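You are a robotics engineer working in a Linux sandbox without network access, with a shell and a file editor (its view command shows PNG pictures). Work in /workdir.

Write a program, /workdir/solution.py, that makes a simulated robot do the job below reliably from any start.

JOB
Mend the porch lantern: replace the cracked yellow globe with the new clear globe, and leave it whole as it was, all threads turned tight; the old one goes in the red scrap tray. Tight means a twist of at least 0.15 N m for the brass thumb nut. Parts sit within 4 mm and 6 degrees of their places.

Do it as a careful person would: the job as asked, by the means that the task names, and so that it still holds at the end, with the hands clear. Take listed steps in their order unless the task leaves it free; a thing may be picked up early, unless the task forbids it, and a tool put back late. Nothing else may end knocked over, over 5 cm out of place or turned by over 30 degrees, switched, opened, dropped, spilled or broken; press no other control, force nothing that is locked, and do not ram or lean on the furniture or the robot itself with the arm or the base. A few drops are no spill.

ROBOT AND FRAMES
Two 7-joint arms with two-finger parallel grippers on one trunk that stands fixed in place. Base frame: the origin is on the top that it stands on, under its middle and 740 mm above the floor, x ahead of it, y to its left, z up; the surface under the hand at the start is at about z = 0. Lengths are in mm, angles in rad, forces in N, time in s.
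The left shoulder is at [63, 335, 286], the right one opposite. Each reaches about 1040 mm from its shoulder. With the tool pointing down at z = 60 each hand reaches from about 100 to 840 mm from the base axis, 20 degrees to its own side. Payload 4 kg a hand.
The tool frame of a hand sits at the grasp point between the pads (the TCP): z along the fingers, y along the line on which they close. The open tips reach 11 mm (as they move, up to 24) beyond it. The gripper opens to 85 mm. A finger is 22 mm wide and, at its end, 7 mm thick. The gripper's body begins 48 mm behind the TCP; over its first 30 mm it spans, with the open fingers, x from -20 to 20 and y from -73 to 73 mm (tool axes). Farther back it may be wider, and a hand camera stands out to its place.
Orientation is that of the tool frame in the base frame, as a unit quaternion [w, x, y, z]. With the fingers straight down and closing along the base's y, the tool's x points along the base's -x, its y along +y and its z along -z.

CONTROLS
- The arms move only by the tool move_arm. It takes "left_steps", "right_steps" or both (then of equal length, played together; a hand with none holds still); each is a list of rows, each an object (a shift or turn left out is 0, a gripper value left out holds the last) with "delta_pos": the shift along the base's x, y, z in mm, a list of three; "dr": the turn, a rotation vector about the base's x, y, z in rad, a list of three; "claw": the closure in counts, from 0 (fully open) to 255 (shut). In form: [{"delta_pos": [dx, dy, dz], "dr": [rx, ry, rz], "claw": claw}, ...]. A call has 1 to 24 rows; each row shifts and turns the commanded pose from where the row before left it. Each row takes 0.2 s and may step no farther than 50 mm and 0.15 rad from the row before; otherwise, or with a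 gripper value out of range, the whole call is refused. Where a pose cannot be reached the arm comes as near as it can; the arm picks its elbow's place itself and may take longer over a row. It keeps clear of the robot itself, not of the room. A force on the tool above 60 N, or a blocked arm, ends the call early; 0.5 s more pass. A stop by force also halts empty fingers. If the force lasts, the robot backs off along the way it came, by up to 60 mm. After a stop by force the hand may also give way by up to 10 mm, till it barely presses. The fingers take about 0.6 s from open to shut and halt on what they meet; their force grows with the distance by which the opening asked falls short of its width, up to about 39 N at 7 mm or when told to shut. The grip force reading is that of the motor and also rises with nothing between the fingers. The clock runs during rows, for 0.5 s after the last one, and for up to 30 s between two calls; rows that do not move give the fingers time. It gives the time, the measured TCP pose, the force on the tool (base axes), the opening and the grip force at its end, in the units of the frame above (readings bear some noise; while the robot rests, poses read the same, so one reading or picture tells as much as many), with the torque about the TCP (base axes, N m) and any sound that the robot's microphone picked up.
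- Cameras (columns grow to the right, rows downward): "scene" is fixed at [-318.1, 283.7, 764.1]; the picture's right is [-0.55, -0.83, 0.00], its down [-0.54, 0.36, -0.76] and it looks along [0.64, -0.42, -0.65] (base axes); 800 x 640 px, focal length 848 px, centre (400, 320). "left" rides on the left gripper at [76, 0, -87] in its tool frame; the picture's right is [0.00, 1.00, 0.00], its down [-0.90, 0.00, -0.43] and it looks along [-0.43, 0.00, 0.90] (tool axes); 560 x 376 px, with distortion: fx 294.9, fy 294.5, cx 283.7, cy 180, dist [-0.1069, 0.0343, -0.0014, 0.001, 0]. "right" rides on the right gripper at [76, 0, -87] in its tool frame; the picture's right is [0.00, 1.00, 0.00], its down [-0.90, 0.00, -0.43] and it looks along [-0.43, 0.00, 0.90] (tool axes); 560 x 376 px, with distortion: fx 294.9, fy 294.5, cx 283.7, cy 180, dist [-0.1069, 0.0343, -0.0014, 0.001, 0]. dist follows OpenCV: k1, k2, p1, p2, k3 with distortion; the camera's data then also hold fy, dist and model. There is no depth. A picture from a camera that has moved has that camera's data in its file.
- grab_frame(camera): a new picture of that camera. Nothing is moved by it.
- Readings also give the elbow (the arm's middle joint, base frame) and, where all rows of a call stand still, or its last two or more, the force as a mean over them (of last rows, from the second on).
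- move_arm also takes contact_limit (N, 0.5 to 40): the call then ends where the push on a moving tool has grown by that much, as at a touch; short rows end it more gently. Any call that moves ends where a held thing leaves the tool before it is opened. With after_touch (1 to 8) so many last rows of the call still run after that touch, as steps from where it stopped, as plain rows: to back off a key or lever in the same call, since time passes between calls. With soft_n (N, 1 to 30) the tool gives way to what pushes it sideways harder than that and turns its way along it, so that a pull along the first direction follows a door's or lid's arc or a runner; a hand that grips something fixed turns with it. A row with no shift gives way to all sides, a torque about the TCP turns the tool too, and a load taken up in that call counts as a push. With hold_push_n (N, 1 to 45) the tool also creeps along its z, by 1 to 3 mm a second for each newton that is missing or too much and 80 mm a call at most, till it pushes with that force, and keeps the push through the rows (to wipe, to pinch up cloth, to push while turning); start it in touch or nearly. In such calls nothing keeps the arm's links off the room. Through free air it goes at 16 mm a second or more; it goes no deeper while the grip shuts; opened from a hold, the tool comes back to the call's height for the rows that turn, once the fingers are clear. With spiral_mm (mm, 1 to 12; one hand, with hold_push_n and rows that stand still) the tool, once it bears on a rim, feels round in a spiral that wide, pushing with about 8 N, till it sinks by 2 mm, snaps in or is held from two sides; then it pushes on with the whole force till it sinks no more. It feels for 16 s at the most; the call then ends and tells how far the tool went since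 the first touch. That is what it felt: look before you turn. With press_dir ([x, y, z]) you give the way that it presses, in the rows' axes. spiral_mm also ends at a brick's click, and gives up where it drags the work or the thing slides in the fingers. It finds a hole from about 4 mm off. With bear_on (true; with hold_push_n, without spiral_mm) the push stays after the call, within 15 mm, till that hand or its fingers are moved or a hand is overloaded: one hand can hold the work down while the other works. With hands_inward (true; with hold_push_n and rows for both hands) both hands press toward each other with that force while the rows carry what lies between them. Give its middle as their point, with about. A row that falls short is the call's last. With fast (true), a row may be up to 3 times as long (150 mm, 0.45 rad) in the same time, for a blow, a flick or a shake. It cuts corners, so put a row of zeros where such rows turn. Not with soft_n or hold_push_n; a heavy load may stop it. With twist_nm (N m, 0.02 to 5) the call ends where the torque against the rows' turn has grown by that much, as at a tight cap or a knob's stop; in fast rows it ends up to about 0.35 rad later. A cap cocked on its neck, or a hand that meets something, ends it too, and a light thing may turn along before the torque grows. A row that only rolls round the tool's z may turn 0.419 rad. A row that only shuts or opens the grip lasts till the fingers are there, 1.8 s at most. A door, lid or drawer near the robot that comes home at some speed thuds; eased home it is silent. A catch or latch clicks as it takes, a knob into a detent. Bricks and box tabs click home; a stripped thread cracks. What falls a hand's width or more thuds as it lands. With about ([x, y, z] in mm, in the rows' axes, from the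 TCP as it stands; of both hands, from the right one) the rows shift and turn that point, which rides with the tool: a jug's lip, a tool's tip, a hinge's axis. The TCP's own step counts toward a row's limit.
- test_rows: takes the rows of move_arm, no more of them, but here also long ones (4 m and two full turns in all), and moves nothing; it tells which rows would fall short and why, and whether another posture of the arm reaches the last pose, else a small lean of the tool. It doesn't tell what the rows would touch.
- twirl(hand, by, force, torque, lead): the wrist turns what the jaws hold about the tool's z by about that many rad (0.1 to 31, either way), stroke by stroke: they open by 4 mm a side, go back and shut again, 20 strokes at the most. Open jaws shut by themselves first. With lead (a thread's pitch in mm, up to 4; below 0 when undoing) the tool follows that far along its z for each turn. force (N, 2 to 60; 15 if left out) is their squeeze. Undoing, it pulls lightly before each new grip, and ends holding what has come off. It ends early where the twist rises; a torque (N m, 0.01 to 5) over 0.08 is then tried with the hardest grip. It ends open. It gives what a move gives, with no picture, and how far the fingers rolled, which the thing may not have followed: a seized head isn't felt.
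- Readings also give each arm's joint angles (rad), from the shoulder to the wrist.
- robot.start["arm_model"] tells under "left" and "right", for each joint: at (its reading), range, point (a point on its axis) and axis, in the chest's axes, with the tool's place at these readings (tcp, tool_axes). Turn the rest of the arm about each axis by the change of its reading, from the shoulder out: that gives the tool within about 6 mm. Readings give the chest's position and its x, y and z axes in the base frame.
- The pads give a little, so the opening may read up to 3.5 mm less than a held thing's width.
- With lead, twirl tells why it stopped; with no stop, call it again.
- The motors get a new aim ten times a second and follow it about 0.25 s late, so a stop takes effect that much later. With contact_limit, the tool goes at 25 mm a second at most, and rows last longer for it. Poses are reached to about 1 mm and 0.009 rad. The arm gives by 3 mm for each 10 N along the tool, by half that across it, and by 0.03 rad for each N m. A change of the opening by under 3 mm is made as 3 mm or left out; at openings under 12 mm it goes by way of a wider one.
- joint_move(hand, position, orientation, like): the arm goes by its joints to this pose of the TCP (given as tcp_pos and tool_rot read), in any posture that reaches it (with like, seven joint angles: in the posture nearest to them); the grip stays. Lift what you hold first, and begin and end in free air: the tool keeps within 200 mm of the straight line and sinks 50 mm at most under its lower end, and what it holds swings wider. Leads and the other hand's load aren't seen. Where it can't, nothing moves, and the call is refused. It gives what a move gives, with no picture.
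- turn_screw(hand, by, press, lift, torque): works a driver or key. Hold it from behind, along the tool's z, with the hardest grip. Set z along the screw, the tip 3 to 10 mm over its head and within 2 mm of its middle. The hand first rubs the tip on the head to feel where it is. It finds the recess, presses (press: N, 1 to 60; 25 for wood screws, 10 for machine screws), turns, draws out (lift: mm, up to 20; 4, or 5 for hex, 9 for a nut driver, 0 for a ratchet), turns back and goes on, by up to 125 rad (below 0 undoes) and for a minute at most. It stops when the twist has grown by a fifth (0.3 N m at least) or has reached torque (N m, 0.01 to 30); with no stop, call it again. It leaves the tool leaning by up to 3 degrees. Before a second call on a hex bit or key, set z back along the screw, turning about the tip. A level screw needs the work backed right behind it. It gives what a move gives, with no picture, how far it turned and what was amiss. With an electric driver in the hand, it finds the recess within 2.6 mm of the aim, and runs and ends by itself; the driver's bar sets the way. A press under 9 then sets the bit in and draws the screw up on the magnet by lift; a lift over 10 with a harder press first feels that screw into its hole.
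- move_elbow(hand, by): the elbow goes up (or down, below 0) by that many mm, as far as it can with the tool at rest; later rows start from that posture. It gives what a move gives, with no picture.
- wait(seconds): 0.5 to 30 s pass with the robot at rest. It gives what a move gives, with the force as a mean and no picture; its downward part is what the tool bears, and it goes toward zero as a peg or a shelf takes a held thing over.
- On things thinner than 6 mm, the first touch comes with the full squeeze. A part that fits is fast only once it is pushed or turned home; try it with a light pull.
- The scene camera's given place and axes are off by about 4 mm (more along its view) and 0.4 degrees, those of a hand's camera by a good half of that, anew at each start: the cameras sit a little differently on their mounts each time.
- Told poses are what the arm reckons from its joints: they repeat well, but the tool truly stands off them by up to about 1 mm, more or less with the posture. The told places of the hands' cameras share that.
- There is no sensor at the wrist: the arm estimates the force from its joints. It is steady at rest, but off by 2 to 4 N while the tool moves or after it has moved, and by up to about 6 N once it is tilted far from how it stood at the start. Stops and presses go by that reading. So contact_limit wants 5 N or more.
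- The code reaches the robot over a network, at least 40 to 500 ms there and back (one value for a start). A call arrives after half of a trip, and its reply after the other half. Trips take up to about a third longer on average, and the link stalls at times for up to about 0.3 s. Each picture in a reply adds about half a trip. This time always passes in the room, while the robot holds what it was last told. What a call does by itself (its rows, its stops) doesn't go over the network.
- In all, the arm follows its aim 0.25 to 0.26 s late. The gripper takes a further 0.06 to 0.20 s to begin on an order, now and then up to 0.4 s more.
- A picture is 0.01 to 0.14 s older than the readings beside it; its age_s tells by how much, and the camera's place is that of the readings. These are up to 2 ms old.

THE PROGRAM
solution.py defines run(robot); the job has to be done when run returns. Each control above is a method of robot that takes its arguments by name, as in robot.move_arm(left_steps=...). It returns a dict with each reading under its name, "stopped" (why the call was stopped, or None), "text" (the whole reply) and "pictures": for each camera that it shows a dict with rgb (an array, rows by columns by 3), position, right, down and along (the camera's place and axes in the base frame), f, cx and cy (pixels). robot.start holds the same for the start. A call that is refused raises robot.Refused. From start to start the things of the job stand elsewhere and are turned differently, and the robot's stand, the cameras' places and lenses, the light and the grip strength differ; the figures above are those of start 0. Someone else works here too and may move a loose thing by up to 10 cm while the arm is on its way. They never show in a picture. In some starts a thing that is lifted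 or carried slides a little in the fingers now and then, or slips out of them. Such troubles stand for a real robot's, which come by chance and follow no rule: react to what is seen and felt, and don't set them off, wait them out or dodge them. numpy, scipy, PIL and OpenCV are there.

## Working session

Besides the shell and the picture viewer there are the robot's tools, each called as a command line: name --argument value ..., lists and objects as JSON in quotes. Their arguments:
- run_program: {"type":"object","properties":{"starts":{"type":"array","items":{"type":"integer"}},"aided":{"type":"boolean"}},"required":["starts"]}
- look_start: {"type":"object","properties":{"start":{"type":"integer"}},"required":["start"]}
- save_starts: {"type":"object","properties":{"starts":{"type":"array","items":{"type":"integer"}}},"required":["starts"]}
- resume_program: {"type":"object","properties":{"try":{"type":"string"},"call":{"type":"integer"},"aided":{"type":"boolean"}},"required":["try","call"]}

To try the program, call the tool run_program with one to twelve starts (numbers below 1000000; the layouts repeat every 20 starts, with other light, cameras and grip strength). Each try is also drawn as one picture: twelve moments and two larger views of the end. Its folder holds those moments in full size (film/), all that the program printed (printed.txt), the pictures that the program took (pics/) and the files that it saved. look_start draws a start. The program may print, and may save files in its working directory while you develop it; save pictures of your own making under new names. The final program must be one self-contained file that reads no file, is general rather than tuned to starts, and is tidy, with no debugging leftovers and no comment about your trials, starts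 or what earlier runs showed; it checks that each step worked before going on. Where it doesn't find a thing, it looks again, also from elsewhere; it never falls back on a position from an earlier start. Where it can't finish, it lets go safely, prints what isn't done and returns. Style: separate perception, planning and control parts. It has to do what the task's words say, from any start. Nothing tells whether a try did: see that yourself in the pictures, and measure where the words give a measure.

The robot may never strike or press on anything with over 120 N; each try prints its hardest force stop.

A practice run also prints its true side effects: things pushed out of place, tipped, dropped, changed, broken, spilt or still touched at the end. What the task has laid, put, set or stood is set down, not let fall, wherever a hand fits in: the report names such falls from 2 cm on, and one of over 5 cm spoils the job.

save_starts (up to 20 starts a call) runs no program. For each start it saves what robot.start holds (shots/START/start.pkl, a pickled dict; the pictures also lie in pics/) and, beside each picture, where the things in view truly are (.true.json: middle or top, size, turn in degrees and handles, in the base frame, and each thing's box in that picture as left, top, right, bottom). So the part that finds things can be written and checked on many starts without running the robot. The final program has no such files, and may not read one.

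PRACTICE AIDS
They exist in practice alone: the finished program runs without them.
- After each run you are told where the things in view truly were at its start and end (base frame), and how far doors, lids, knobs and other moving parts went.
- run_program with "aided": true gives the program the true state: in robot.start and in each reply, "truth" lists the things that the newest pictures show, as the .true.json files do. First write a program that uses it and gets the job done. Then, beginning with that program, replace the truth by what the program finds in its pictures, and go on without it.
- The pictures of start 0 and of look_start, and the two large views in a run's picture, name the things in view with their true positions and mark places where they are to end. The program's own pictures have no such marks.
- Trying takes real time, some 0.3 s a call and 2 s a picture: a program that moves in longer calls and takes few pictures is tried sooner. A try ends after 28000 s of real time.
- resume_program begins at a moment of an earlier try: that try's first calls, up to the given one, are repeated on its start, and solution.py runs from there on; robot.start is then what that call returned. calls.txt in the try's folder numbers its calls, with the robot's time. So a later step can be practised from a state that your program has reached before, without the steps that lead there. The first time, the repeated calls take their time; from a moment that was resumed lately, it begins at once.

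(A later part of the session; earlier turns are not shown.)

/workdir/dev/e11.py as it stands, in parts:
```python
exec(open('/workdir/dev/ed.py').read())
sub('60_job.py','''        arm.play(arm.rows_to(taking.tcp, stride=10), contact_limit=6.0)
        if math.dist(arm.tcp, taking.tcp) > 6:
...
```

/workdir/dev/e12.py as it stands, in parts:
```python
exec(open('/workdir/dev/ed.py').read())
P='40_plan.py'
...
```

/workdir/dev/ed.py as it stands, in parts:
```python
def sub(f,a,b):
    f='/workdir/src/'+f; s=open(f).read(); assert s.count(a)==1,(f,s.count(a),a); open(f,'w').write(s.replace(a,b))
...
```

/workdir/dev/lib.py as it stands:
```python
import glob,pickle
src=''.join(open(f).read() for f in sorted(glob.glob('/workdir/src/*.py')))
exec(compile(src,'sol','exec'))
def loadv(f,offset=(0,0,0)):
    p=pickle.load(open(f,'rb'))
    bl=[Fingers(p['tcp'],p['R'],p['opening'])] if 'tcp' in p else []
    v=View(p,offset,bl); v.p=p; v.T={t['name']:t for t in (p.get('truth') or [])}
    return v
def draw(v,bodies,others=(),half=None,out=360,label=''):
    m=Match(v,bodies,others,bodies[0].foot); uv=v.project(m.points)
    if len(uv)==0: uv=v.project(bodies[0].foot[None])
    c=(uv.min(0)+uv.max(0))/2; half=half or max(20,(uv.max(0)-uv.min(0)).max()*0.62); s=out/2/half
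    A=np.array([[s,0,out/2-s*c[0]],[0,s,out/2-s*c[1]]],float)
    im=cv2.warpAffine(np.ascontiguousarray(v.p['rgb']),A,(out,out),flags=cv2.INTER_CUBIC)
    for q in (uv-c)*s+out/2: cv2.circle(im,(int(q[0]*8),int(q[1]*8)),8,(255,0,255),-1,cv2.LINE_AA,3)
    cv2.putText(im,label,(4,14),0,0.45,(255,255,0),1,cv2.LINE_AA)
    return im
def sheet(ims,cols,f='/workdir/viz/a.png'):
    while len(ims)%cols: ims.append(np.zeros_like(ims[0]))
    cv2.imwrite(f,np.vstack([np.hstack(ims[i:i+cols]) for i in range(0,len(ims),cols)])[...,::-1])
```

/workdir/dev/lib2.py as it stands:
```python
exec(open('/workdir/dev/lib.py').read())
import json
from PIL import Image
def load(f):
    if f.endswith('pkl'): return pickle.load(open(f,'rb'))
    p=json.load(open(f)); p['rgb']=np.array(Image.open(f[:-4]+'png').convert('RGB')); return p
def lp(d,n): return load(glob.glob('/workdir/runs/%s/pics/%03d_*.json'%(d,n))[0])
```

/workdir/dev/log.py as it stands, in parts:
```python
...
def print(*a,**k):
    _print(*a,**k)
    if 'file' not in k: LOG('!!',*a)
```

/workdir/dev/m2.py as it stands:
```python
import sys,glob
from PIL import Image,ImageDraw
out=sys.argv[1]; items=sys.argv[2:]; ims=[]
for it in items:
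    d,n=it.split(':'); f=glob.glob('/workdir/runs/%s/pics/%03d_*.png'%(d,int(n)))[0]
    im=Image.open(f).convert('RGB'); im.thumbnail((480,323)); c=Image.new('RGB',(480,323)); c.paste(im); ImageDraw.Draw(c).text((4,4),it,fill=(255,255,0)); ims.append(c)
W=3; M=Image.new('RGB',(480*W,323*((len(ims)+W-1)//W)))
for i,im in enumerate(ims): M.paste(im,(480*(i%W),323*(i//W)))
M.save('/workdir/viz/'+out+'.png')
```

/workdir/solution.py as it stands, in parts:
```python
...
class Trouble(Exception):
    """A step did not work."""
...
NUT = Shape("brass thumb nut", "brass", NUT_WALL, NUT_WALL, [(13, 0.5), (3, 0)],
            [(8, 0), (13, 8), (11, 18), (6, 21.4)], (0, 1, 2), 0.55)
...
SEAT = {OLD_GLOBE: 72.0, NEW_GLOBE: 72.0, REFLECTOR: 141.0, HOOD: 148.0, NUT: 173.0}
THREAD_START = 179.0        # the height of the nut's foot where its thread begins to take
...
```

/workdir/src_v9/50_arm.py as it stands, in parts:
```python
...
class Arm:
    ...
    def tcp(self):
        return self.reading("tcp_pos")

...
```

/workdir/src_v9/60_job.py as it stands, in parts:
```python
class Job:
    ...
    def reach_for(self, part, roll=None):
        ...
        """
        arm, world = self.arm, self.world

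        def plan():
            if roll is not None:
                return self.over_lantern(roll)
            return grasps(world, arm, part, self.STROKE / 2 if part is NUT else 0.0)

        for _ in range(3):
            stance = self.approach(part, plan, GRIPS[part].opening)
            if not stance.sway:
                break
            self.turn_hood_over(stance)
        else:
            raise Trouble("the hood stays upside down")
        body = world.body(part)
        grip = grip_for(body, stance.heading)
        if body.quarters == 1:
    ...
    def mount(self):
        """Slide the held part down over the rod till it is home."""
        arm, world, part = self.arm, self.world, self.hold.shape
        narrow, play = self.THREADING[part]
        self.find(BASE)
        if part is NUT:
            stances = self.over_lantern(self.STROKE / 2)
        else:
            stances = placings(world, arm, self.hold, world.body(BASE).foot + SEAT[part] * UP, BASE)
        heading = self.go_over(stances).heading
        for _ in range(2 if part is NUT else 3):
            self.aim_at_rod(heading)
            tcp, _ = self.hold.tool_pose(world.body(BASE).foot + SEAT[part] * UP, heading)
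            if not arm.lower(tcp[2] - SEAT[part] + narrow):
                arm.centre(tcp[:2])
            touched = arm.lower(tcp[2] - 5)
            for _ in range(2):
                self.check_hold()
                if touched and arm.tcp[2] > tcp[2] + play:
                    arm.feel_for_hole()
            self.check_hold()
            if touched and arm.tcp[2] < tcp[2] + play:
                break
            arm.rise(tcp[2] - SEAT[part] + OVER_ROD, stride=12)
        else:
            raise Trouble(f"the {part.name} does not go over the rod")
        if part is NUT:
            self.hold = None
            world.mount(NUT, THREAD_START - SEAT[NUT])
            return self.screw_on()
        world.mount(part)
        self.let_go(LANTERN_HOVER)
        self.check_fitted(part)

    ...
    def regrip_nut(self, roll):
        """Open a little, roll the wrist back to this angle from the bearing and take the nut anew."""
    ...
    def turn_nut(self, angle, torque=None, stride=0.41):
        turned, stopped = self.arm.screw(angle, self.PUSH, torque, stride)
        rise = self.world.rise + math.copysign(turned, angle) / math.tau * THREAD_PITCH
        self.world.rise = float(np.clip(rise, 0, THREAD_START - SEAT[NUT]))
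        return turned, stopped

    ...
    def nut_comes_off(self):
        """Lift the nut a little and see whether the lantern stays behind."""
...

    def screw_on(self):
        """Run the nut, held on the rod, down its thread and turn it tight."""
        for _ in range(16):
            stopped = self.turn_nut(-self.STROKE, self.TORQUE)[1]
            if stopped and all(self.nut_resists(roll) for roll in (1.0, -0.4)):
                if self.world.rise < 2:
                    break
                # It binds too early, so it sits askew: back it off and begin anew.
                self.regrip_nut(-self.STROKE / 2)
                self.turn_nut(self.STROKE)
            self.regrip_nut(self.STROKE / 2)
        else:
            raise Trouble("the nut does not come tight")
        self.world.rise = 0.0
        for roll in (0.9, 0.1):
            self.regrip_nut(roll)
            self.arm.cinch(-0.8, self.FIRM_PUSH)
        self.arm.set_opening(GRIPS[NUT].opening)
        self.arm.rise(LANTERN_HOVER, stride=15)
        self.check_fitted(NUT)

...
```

View /workdir/runs/035_start179/film.png

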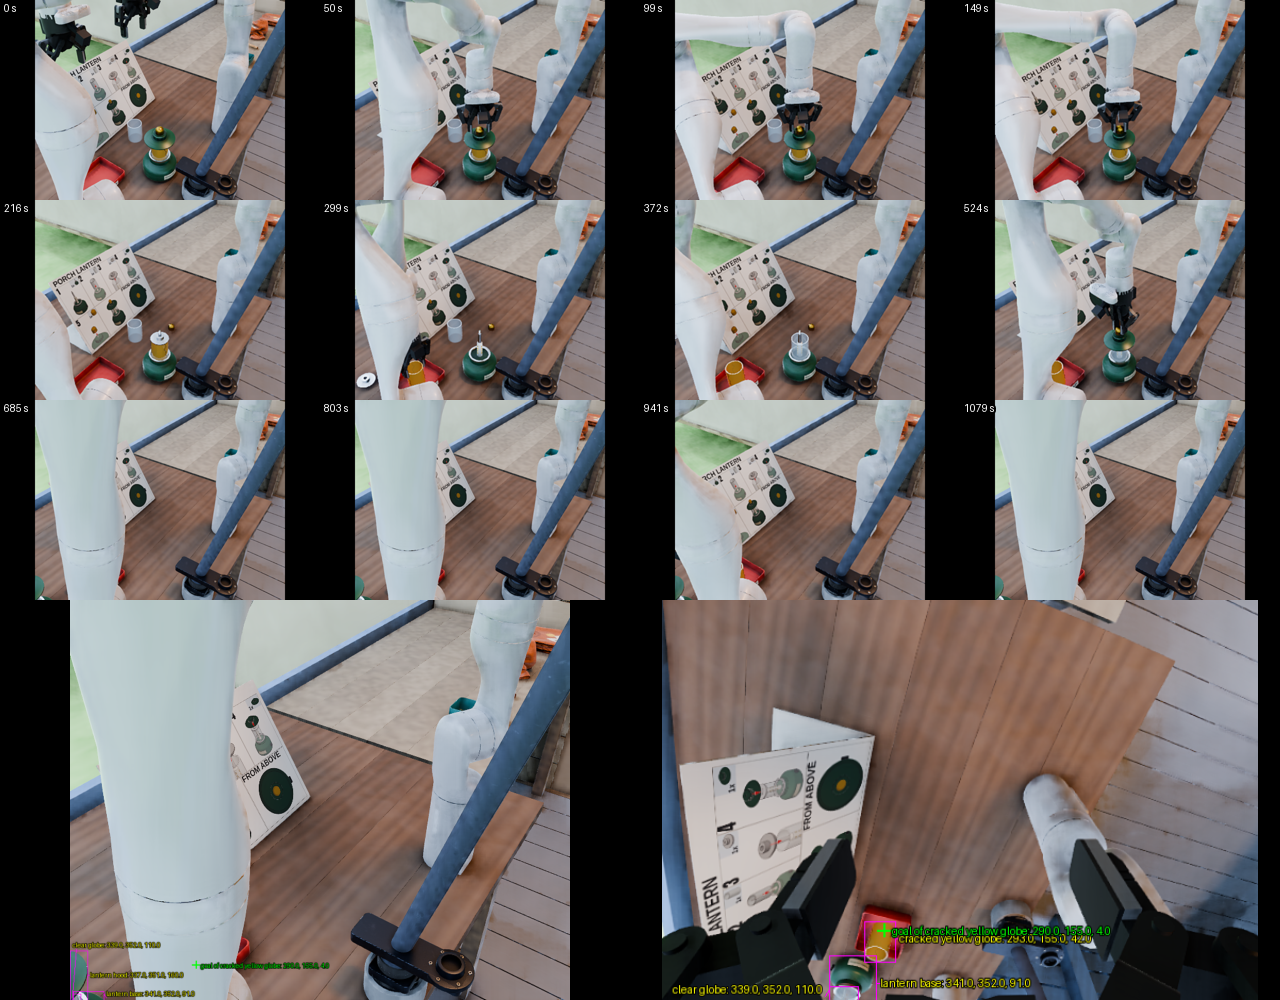

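View /workdir/viz/b.png

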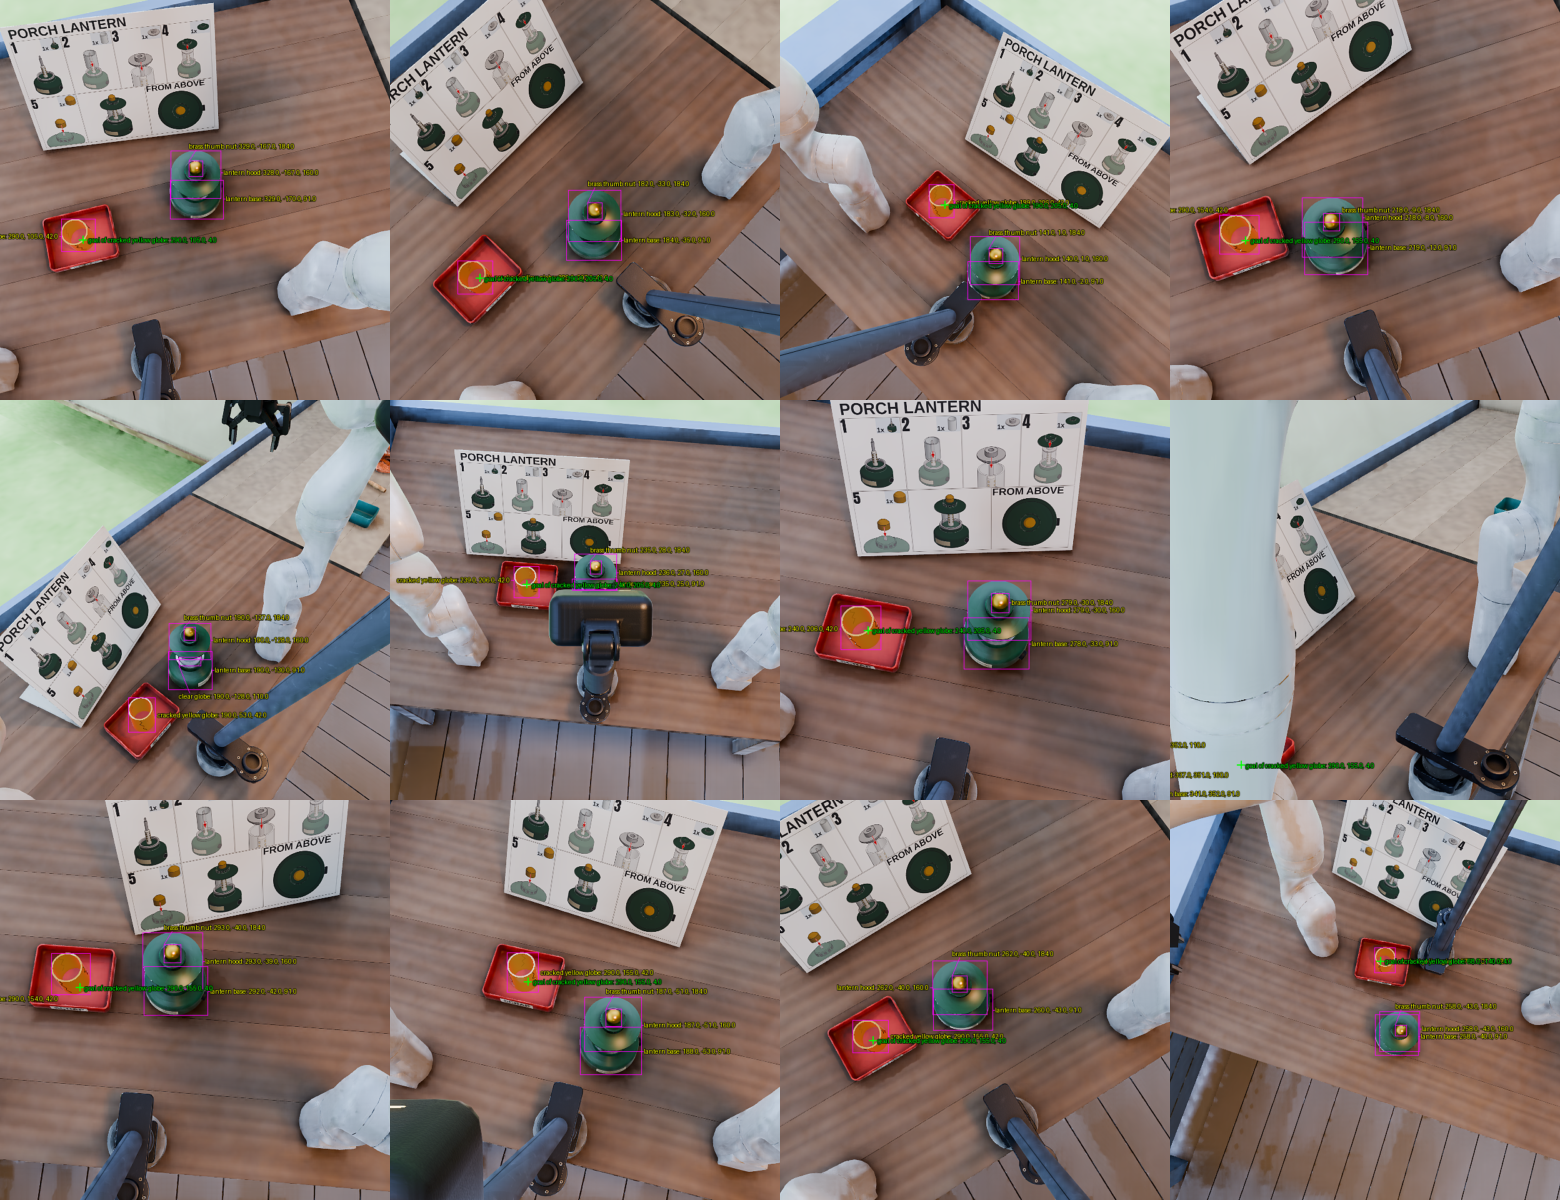

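```bash
cd /workdir; A=035_start179; python3 dev/m2.py a $A:282 $A:293 $A:299 $A:310 $A:322 $A:333 $A:342 $A:354 $A:362; cat > dev/t52.py <<'E'
exec(open('/workdir/dev/lib2.py').read())
for n in (279,282,293,299,310,316,319,322,333,342,354,362,367):
    p=lp('035_start179',n); ax=np.column_stack([p['right'],p['down'],p['along']])
    Cm=np.column_stack([[0,1,0],[-0.9026,0,-0.4305],[-0.4305,0,0.9026]]); R=ax@np.linalg.inv(Cm); tcp=np.array(p['position'])-R@[76,0,-87]
    print(n,tcp.round(1),'head %.2f lean %.2f'%(math.atan2(R[1,0],R[0,0]),math.asin(R[2,0])))
E
python3 dev/t52.py
```

```text
279 [ 235.6 -212.3  355.2] head 0.99 lean 0.00
282 [ 236.5 -211.9   92.8] head 0.99 lean 0.00
293 [156.4 -12.4 227.9] head 1.40 lean 0.00
299 [156.9 -12.5 228.7] head 1.41 lean -0.00
310 [ 234.2 -189.5  356. ] head 1.50 lean -0.00
316 [ 234.3 -189.6   93. ] head 1.50 lean -0.00
319 [ 234.  -190.4  355.1] head 1.50 lean -0.00
322 [ 234.8 -190.5   94. ] head 1.50 lean -0.00
333 [153.8 -10.1 227.9] head 1.40 lean 0.00
342 [152.6  -6.2 227.7] head 1.41 lean -0.01
354 [ 234.8 -190.1  355.9] head 1.50 lean -0.00
362 [155.1  -9.9 228.3] head 1.40 lean 0.00
367 [341.1 349.7 356.1] head 2.82 lean -0.00
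```

View /workdir/viz/a.png

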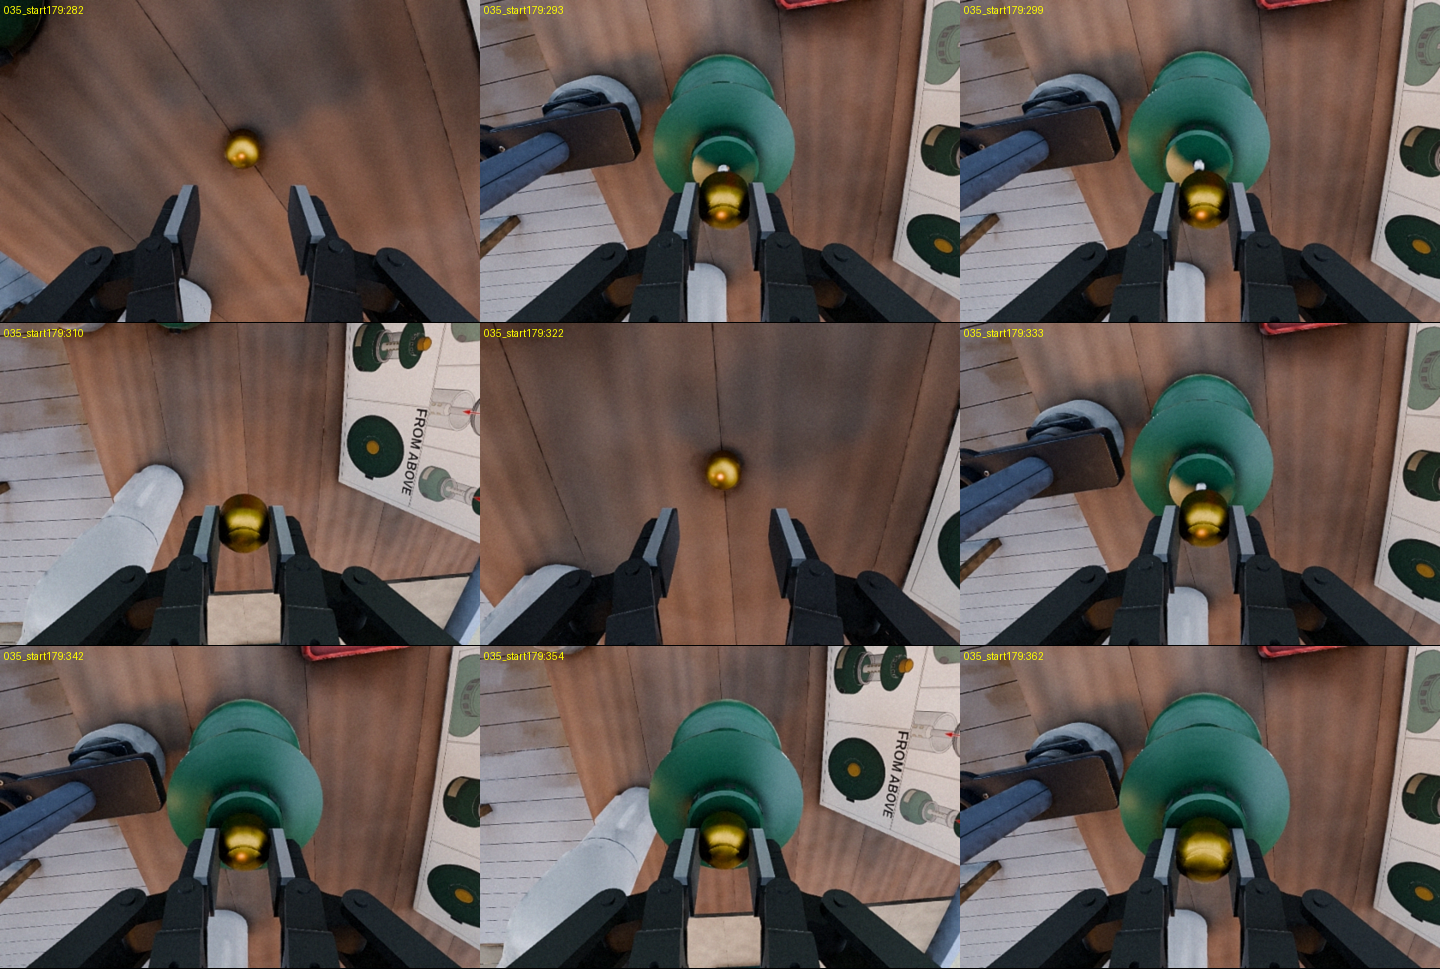

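```bash
cd /workdir; cp solution.py solution_v9.txt; cat > dev/e13.py <<'E'
exec(open('/workdir/dev/ed.py').read())
J='60_job.py'
sub(J,'        for _ in range(2 if part is NUT else 3):\n','        for _ in range(3):\n')
sub(J,'''            if touched and arm.tcp[2] < tcp[2] + play:
                break
''','''            home = touched and arm.tcp[2] <= tcp[2] + play
            if home or part is NUT:
                break
''')
sub(J,'''            world.mount(NUT, THREAD_START - SEAT[NUT])
            return self.screw_on()
''','''            world.mount(NUT, THREAD_START - SEAT[NUT])
            if not home:
                self.try_thread()
            return self.screw_on()
''')
sub(J,'''    def screw_on(self):
''','''    def try_thread(self):
        """For a nut that seems to sit too high: a turn and a short pull tell whether it has taken."""
        self.turn_nut(-self.STROKE, self.TORQUE)
        if self.nut_comes_off():
            raise Trouble("the nut does not go over the rod")
        self.regrip_nut(self.STROKE / 2)

    def screw_on(self):
''')
E
python3 dev/e13.py; cat src/*.py > solution.py; python3 dev/chk.py | grep -v "unused local"; awk 'length>105' solution.py; diff solution_v9.txt solution.py; python3 -c "import solution"; rm -rf src_v10; cp -r src src_v10; md5sum solution.py
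```

```text
1834 lines
1592c1592
<         for _ in range(2 if part is NUT else 3):
---
>         for _ in range(3):
1603c1603,1604
<             if touched and arm.tcp[2] < tcp[2] + play:
---
>             home = touched and arm.tcp[2] <= tcp[2] + play
>             if home or part is NUT:
1610a1612,1613
>             if not home:
>                 self.try_thread()
1667a1671,1677
> 
>     def try_thread(self):
>         """For a nut that seems to sit too high: a turn and a short pull tell whether it has taken."""
>         self.turn_nut(-self.STROKE, self.TORQUE)
>         if self.nut_comes_off():
>             raise Trouble("the nut does not go over the rod")
>         self.regrip_nut(self.STROKE / 2)
3ac5bddffa9fa05c1262f9350684bd03  solution.py
```

run_program --starts '[179,184,185,186,187,188,189,190,191,192,193]' --aided false

```text
start 179: the program ran to its end; ended at 577 s after 282 calls; force stops 0; side effects: none; picture: runs/036_start179/film.png
truly, at the start (base frame, mm): lantern base middle [154.0, -14.0, 91.0], turned -100.0 degrees; clear globe middle [323.0, -86.0, 38.0], turned 60.0 degrees; lantern hood middle [155.0, -11.0, 161.0], turned -100.0 degrees; brass thumb nut middle [155.0, -11.0, 184.0], turned -100.0 degrees; cracked yellow globe middle [155.0, -11.0, 110.0], turned -100.0 degrees; scrap top [290.0, 155.0, 4.0], turned -90.0 degrees; lantern leaflet middle [500.0, -129.0, 133.0], turned -88.0 degrees; red scrap tray middle [290.0, 155.0, 15.0], turned -90.0 degrees
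truly, at the end (base frame, mm): lantern base middle [155.0, -15.0, 91.0], turned -99.0 degrees; clear globe middle [154.0, -13.0, 110.0], turned 116.0 degrees; lantern hood middle [155.0, -13.0, 160.0], turned -86.0 degrees; brass thumb nut middle [155.0, -12.0, 184.0], turned -162.0 degrees; cracked yellow globe middle [292.0, 154.0, 42.0], turned -49.0 degrees; scrap top [290.0, 155.0, 4.0], turned -90.0 degrees
The lantern is mended.

start 184: the program ran to its end; ended at 644 s after 318 calls; force stops 0; side effects: none; picture: runs/036_start184/film.png
truly, at the start (base frame, mm): lantern base middle [289.0, -114.0, 91.0], turned -124.0 degrees; clear globe middle [32.0, -92.0, 38.0], turned 1.0 degrees; lantern hood middle [291.0, -111.0, 161.0], turned -124.0 degrees; brass thumb nut middle [291.0, -111.0, 184.0], turned -124.0 degrees; cracked yellow globe middle [291.0, -111.0, 110.0], turned -124.0 degrees; scrap top [240.0, 105.0, 4.0], turned -90.0 degrees; lantern leaflet middle [563.0, -28.0, 133.0], turned -91.0 degrees
truly, at the end (base frame, mm): lantern base middle [286.0, -110.0, 91.0], turned -126.0 degrees; clear globe middle [288.0, -107.0, 110.0], turned -16.0 degrees; lantern reflector middle [288.0, -106.0, 151.0], turned -53.0 degrees; lantern hood middle [289.0, -107.0, 160.0], turned -83.0 degrees; brass thumb nut middle [288.0, -107.0, 184.0], turned 171.0 degrees; cracked yellow globe middle [240.0, 107.0, 42.0], turned -68.0 degrees; scrap top [240.0, 105.0, 4.0], turned -90.0 degrees
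Trying again: the right hand was stopped (stopped in row 10 (right hand): the held thing left the tool; the commanded pose is now the measured one).
The lantern is mended.

start 185: the program ran to its end; ended at 595 s after 284 calls; force stops 0; side effects: none; picture: runs/036_start185/film.png
truly, at the start (base frame, mm): lantern base middle [318.0, -113.0, 91.0], turned -79.0 degrees; clear globe middle [147.0, -64.0, 38.0], turned 69.0 degrees; lantern hood middle [317.0, -110.0, 161.0], turned -79.0 degrees; brass thumb nut middle [317.0, -110.0, 184.0], turned -79.0 degrees; cracked yellow globe middle [317.0, -110.0, 110.0], turned -79.0 degrees; scrap top [290.0, 155.0, 4.0], turned -90.0 degrees; lantern leaflet middle [574.0, -19.0, 133.0], turned -95.0 degrees; red scrap tray middle [290.0, 155.0, 15.0], turned -90.0 degrees
truly, at the end (base frame, mm): lantern base middle [320.0, -114.0, 91.0], turned -78.0 degrees; clear globe middle [319.0, -112.0, 110.0], turned 67.0 degrees; lantern hood middle [319.0, -111.0, 160.0], turned -152.0 degrees; brass thumb nut middle [320.0, -111.0, 184.0], turned 163.0 degrees; cracked yellow globe middle [291.0, 155.0, 42.0], turned 17.0 degrees; scrap top [290.0, 155.0, 4.0], turned -90.0 degrees
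The lantern is mended.

start 186: the program ran to its end; ended at 738 s after 300 calls; force stops 0; side effects: none; picture: runs/036_start186/film.png
truly, at the start (base frame, mm): lantern base middle [331.0, 40.0, 91.0], turned -114.0 degrees; clear globe middle [254.0, -126.0, 38.0], turned -81.0 degrees; lantern hood middle [332.0, 43.0, 161.0], turned -114.0 degrees; brass thumb nut middle [332.0, 43.0, 184.0], turned -114.0 degrees; cracked yellow globe middle [332.0, 43.0, 110.0], turned -114.0 degrees; scrap top [290.0, 255.0, 4.0], turned -90.0 degrees; lantern leaflet middle [575.0, 54.0, 133.0], turned -91.0 degrees; red scrap tray middle [290.0, 255.0, 15.0], turned -90.0 degrees
truly, at the end (base frame, mm): lantern base middle [332.0, 41.0, 91.0], turned -114.0 degrees; clear globe middle [332.0, 44.0, 110.0], turned 39.0 degrees; lantern hood middle [332.0, 43.0, 160.0], turned 7.0 degrees; brass thumb nut middle [333.0, 44.0, 184.0], turned 142.0 degrees; cracked yellow globe middle [289.0, 257.0, 42.0], turned -142.0 degrees; scrap top [290.0, 255.0, 4.0], turned -90.0 degrees
The lantern is mended.

start 187: the program ran to its end; ended at 895 s after 430 calls; force stops 0; side effects: none; picture: runs/036_start187/film.png
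truly, at the start (base frame, mm): lantern base middle [341.0, -177.0, 91.0], turned -102.0 degrees; clear globe middle [215.0, -245.0, 38.0], turned 61.0 degrees; lantern hood middle [342.0, -174.0, 161.0], turned -102.0 degrees; brass thumb nut middle [342.0, -174.0, 184.0], turned -102.0 degrees; cracked yellow globe middle [342.0, -174.0, 110.0], turned -102.0 degrees; scrap top [290.0, 55.0, 4.0], turned -90.0 degrees; lantern leaflet middle [563.0, -107.0, 133.0], turned -93.0 degrees; red scrap tray middle [290.0, 55.0, 15.0], turned -90.0 degrees
truly, at the end (base frame, mm): lantern base middle [340.0, -177.0, 91.0], turned -100.0 degrees; clear globe middle [341.0, -174.0, 110.0], turned 120.0 degrees; lantern hood middle [341.0, -174.0, 160.0], turned -161.0 degrees; brass thumb nut middle [341.0, -174.0, 184.0], turned -120.0 degrees; cracked yellow globe middle [290.0, 55.0, 42.0], turned -99.0 degrees; scrap top [290.0, 55.0, 4.0], turned -90.0 degrees
Trying again: the fingers did not close on the brass thumb nut.
Trying again: the right hand was stopped (stopped (right hand): the held thing left the tool; the commanded pose is now the measured one).
The lantern is mended.

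start 188: the program ran to its end; ended at 682 s after 287 calls; force stops 0; side effects: none; picture: runs/036_start188/film.png
truly, at the start (base frame, mm): lantern base middle [372.0, -41.0, 91.0], turned -122.0 degrees; clear globe middle [181.0, -29.0, 38.0], turned -53.0 degrees; lantern hood middle [374.0, -39.0, 161.0], turned -122.0 degrees; brass thumb nut middle [374.0, -39.0, 184.0], turned -122.0 degrees; cracked yellow globe middle [374.0, -39.0, 110.0], turned -122.0 degrees; scrap top [290.0, 155.0, 4.0], turned -90.0 degrees; lantern leaflet middle [613.0, -47.0, 133.0], turned -93.0 degrees; red scrap tray middle [290.0, 155.0, 15.0], turned -90.0 degrees
truly, at the end (base frame, mm): lantern base middle [376.0, -41.0, 91.0], turned -122.0 degrees; clear globe middle [377.0, -39.0, 110.0], turned 52.0 degrees; lantern hood middle [378.0, -39.0, 160.0], turned -23.0 degrees; brass thumb nut middle [377.0, -39.0, 184.0], turned 163.0 degrees; cracked yellow globe middle [291.0, 156.0, 42.0], turned 176.0 degrees; scrap top [290.0, 155.0, 4.0], turned -90.0 degrees
The lantern is mended.

start 189: the program ran to its end; ended at 588 s after 283 calls; force stops 0; side effects: none; picture: runs/036_start189/film.png
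truly, at the start (base frame, mm): lantern base middle [174.0, -66.0, 91.0], turned -98.0 degrees; clear globe middle [136.0, -197.0, 38.0], turned -179.0 degrees; lantern hood middle [175.0, -63.0, 161.0], turned -98.0 degrees; brass thumb nut middle [175.0, -63.0, 184.0], turned -98.0 degrees; cracked yellow globe middle [175.0, -63.0, 110.0], turned -98.0 degrees; scrap top [240.0, 105.0, 4.0], turned -90.0 degrees; lantern leaflet middle [491.0, -60.0, 133.0], turned -83.0 degrees; red scrap tray middle [240.0, 105.0, 15.0], turned -90.0 degrees
truly, at the end (base frame, mm): lantern base middle [175.0, -66.0, 91.0], turned -98.0 degrees; clear globe middle [177.0, -63.0, 110.0], turned -70.0 degrees; lantern hood middle [176.0, -63.0, 160.0], turned -98.0 degrees; brass thumb nut middle [175.0, -63.0, 184.0], turned -173.0 degrees; cracked yellow globe middle [241.0, 104.0, 42.0], turned -61.0 degrees; scrap top [240.0, 105.0, 4.0], turned -90.0 degrees
The lantern is mended.

start 190: the program ran to its end; ended at 557 s after 284 calls; force stops 0; side effects: none; picture: runs/036_start190/film.png
truly, at the start (base frame, mm): lantern base middle [270.0, -26.0, 91.0], turned -69.0 degrees; clear globe middle [136.0, -93.0, 38.0], turned -130.0 degrees; lantern hood middle [268.0, -23.0, 161.0], turned -69.0 degrees; brass thumb nut middle [268.0, -23.0, 184.0], turned -69.0 degrees; cracked yellow globe middle [268.0, -23.0, 110.0], turned -69.0 degrees; scrap top [290.0, 155.0, 4.0], turned -90.0 degrees; red scrap tray middle [290.0, 155.0, 15.0], turned -90.0 degrees; lantern leaflet middle [568.0, -16.0, 133.0], turned -83.0 degrees
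truly, at the end (base frame, mm): lantern base middle [271.0, -27.0, 91.0], turned -69.0 degrees; clear globe middle [270.0, -24.0, 110.0], turned -109.0 degrees; lantern hood middle [270.0, -24.0, 160.0], turned -112.0 degrees; brass thumb nut middle [270.0, -24.0, 184.0], turned 159.0 degrees; cracked yellow globe middle [290.0, 155.0, 42.0], turned -75.0 degrees; scrap top [290.0, 155.0, 4.0], turned -90.0 degrees
The lantern is mended.

start 191: the program ran to its end; ended at 861 s after 326 calls; force stops 0; side effects: none; picture: runs/036_start191/film.png
truly, at the start (base frame, mm): lantern base middle [228.0, -73.0, 91.0], turned -82.0 degrees; clear globe middle [141.0, -193.0, 38.0], turned 9.0 degrees; lantern hood middle [227.0, -70.0, 161.0], turned -82.0 degrees; brass thumb nut middle [227.0, -70.0, 184.0], turned -82.0 degrees; cracked yellow globe middle [227.0, -70.0, 110.0], turned -82.0 degrees; scrap top [240.0, 155.0, 4.0], turned -90.0 degrees; lantern leaflet middle [550.0, -20.0, 133.0], turned -107.0 degrees
truly, at the end (base frame, mm): lantern base middle [230.0, -74.0, 91.0], turned -83.0 degrees; clear globe middle [229.0, -72.0, 110.0], turned 27.0 degrees; lantern hood middle [230.0, -71.0, 160.0], turned -53.0 degrees; brass thumb nut middle [230.0, -71.0, 184.0], turned 156.0 degrees; cracked yellow globe middle [240.0, 156.0, 42.0], turned -97.0 degrees; scrap top [240.0, 155.0, 4.0], turned -90.0 degrees
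Trying again: the left hand was stopped (stopped in row 4 (left hand): the held thing left the tool; the commanded pose is now the measured one).
The lantern is mended.

start 192: the program ran to its end; ended at 654 s after 306 calls; force stops 0; side effects: none; picture: runs/036_start192/film.png
truly, at the start (base frame, mm): lantern base middle [328.0, -169.0, 91.0], turned -85.0 degrees; clear globe middle [158.0, -1.0, 38.0], turned 47.0 degrees; lantern hood middle [328.0, -166.0, 161.0], turned -85.0 degrees; brass thumb nut middle [328.0, -166.0, 184.0], turned -85.0 degrees; scrap top [290.0, 105.0, 4.0], turned -90.0 degrees; lantern leaflet middle [595.0, -64.0, 133.0], turned -97.0 degrees
truly, at the end (base frame, mm): lantern base middle [328.0, -170.0, 91.0], turned -84.0 degrees; clear globe middle [328.0, -167.0, 110.0], turned -6.0 degrees; lantern hood middle [328.0, -168.0, 160.0], turned -39.0 degrees; brass thumb nut middle [328.0, -167.0, 184.0], turned -174.0 degrees; cracked yellow globe middle [289.0, 104.0, 42.0], turned 32.0 degrees; scrap top [290.0, 105.0, 4.0], turned -90.0 degrees
The lantern is mended.

start 193: the program ran to its end; ended at 634 s after 290 calls; force stops 0; side effects: none; picture: runs/036_start193/film.png
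truly, at the start (base frame, mm): lantern base middle [184.0, -35.0, 91.0], turned -48.0 degrees; clear globe middle [348.0, -81.0, 38.0], turned -133.0 degrees; lantern hood middle [182.0, -33.0, 161.0], turned -48.0 degrees; brass thumb nut middle [182.0, -33.0, 184.0], turned -48.0 degrees; cracked yellow globe middle [182.0, -33.0, 110.0], turned -48.0 degrees; scrap top [290.0, 205.0, 4.0], turned -90.0 degrees; lantern leaflet middle [547.0, -78.0, 133.0], turned -88.0 degrees; red scrap tray middle [290.0, 205.0, 15.0], turned -90.0 degrees
truly, at the end (base frame, mm): lantern base middle [185.0, -37.0, 91.0], turned -49.0 degrees; clear globe middle [183.0, -36.0, 110.0], turned -107.0 degrees; lantern hood middle [183.0, -35.0, 160.0], turned -48.0 degrees; brass thumb nut middle [183.0, -34.0, 184.0], turned -123.0 degrees; cracked yellow globe middle [291.0, 205.0, 42.0], turned 24.0 degrees; scrap top [290.0, 205.0, 4.0], turned -90.0 degrees
The lantern is mended.
```

```bash
cd /workdir && md5sum solution.py && cat src/*.py | md5sum && wc -l solution.py && ls runs | grep '^036' && python3 -c "
from PIL import Image
import glob
fs=[f'runs/036_start{s}/film.png' for s in [179]+list(range(184,194))]
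ims=[Image.open(f).convert('RGB').crop((125,600,515,1000)) for f in fs]
W,H=ims[0].size
M=Image.new('RGB',(W*4,H*3),'white')
for i,im in enumerate(ims): M.paste(im,((i%4)*W,(i//4)*H))
M.save('viz/b.png'); print(M.size)
"
```

```text
3ac5bddffa9fa05c1262f9350684bd03  solution.py
3ac5bddffa9fa05c1262f9350684bd03  -
1833 solution.py
036_start179
036_start184
036_start185
036_start186
036_start187
036_start188
036_start189
036_start190
036_start191
036_start192
036_start193
(1560, 1200)
```

View /workdir/viz/b.png

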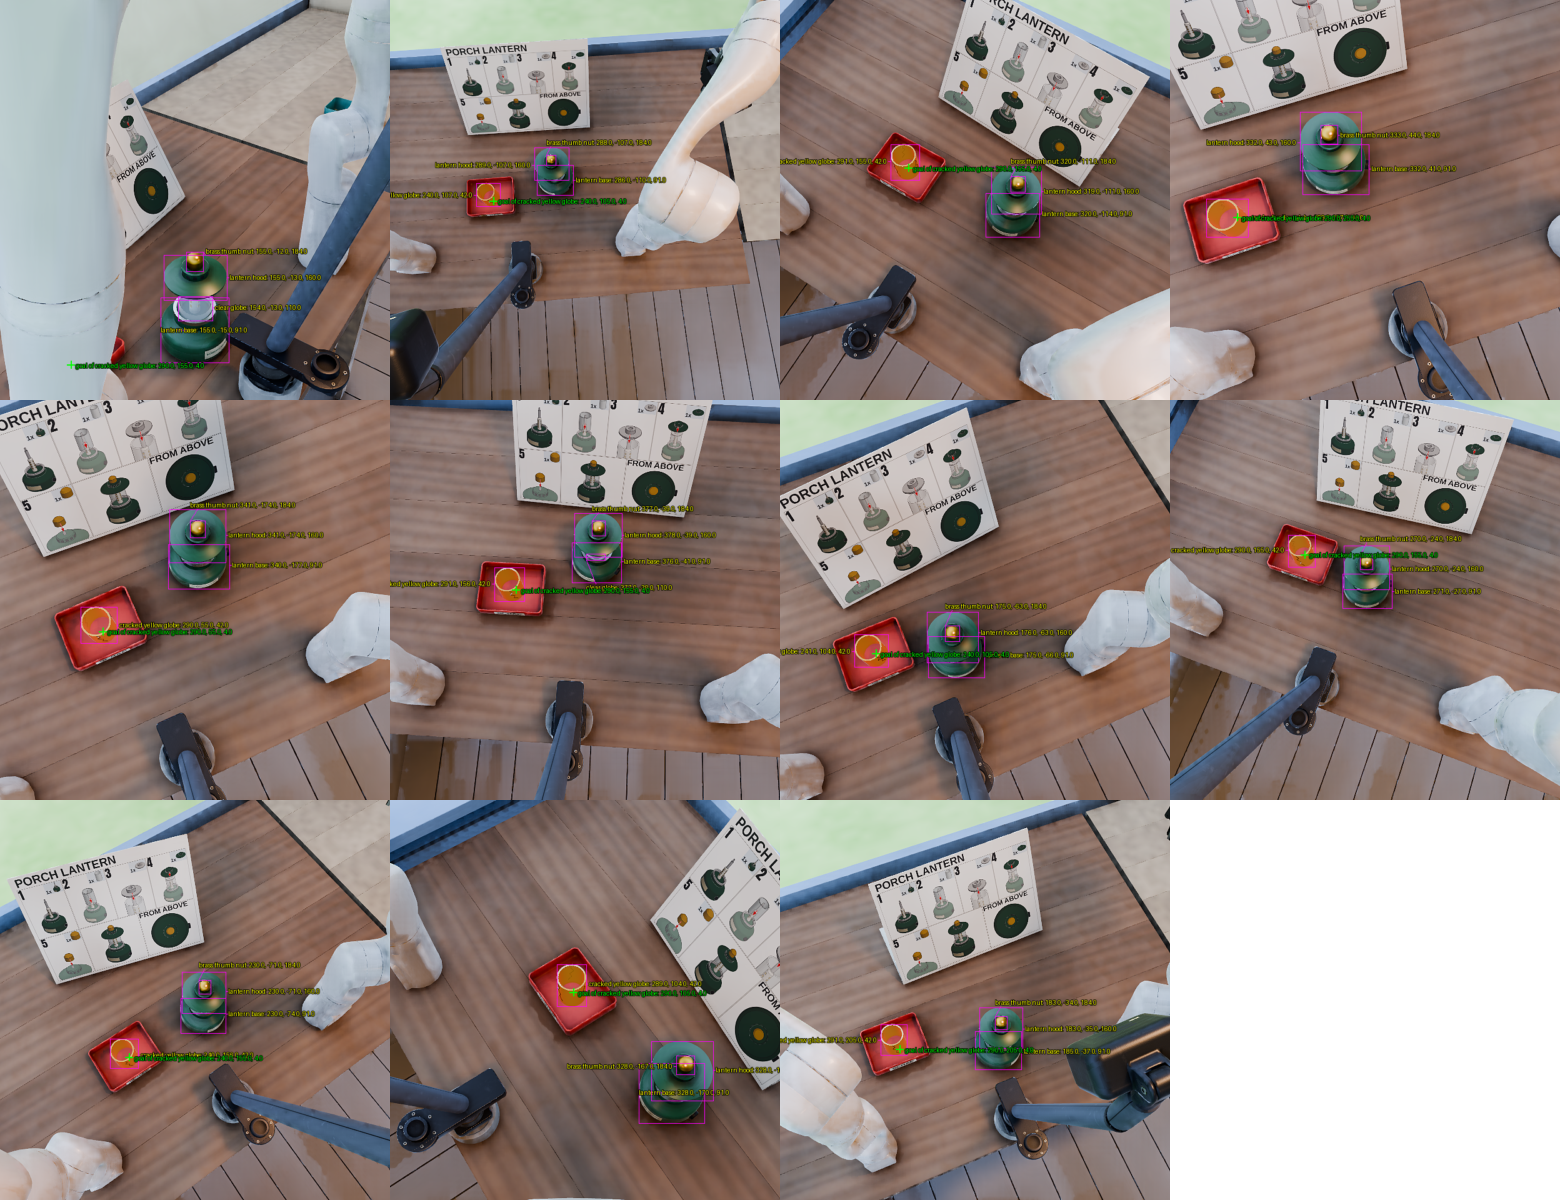

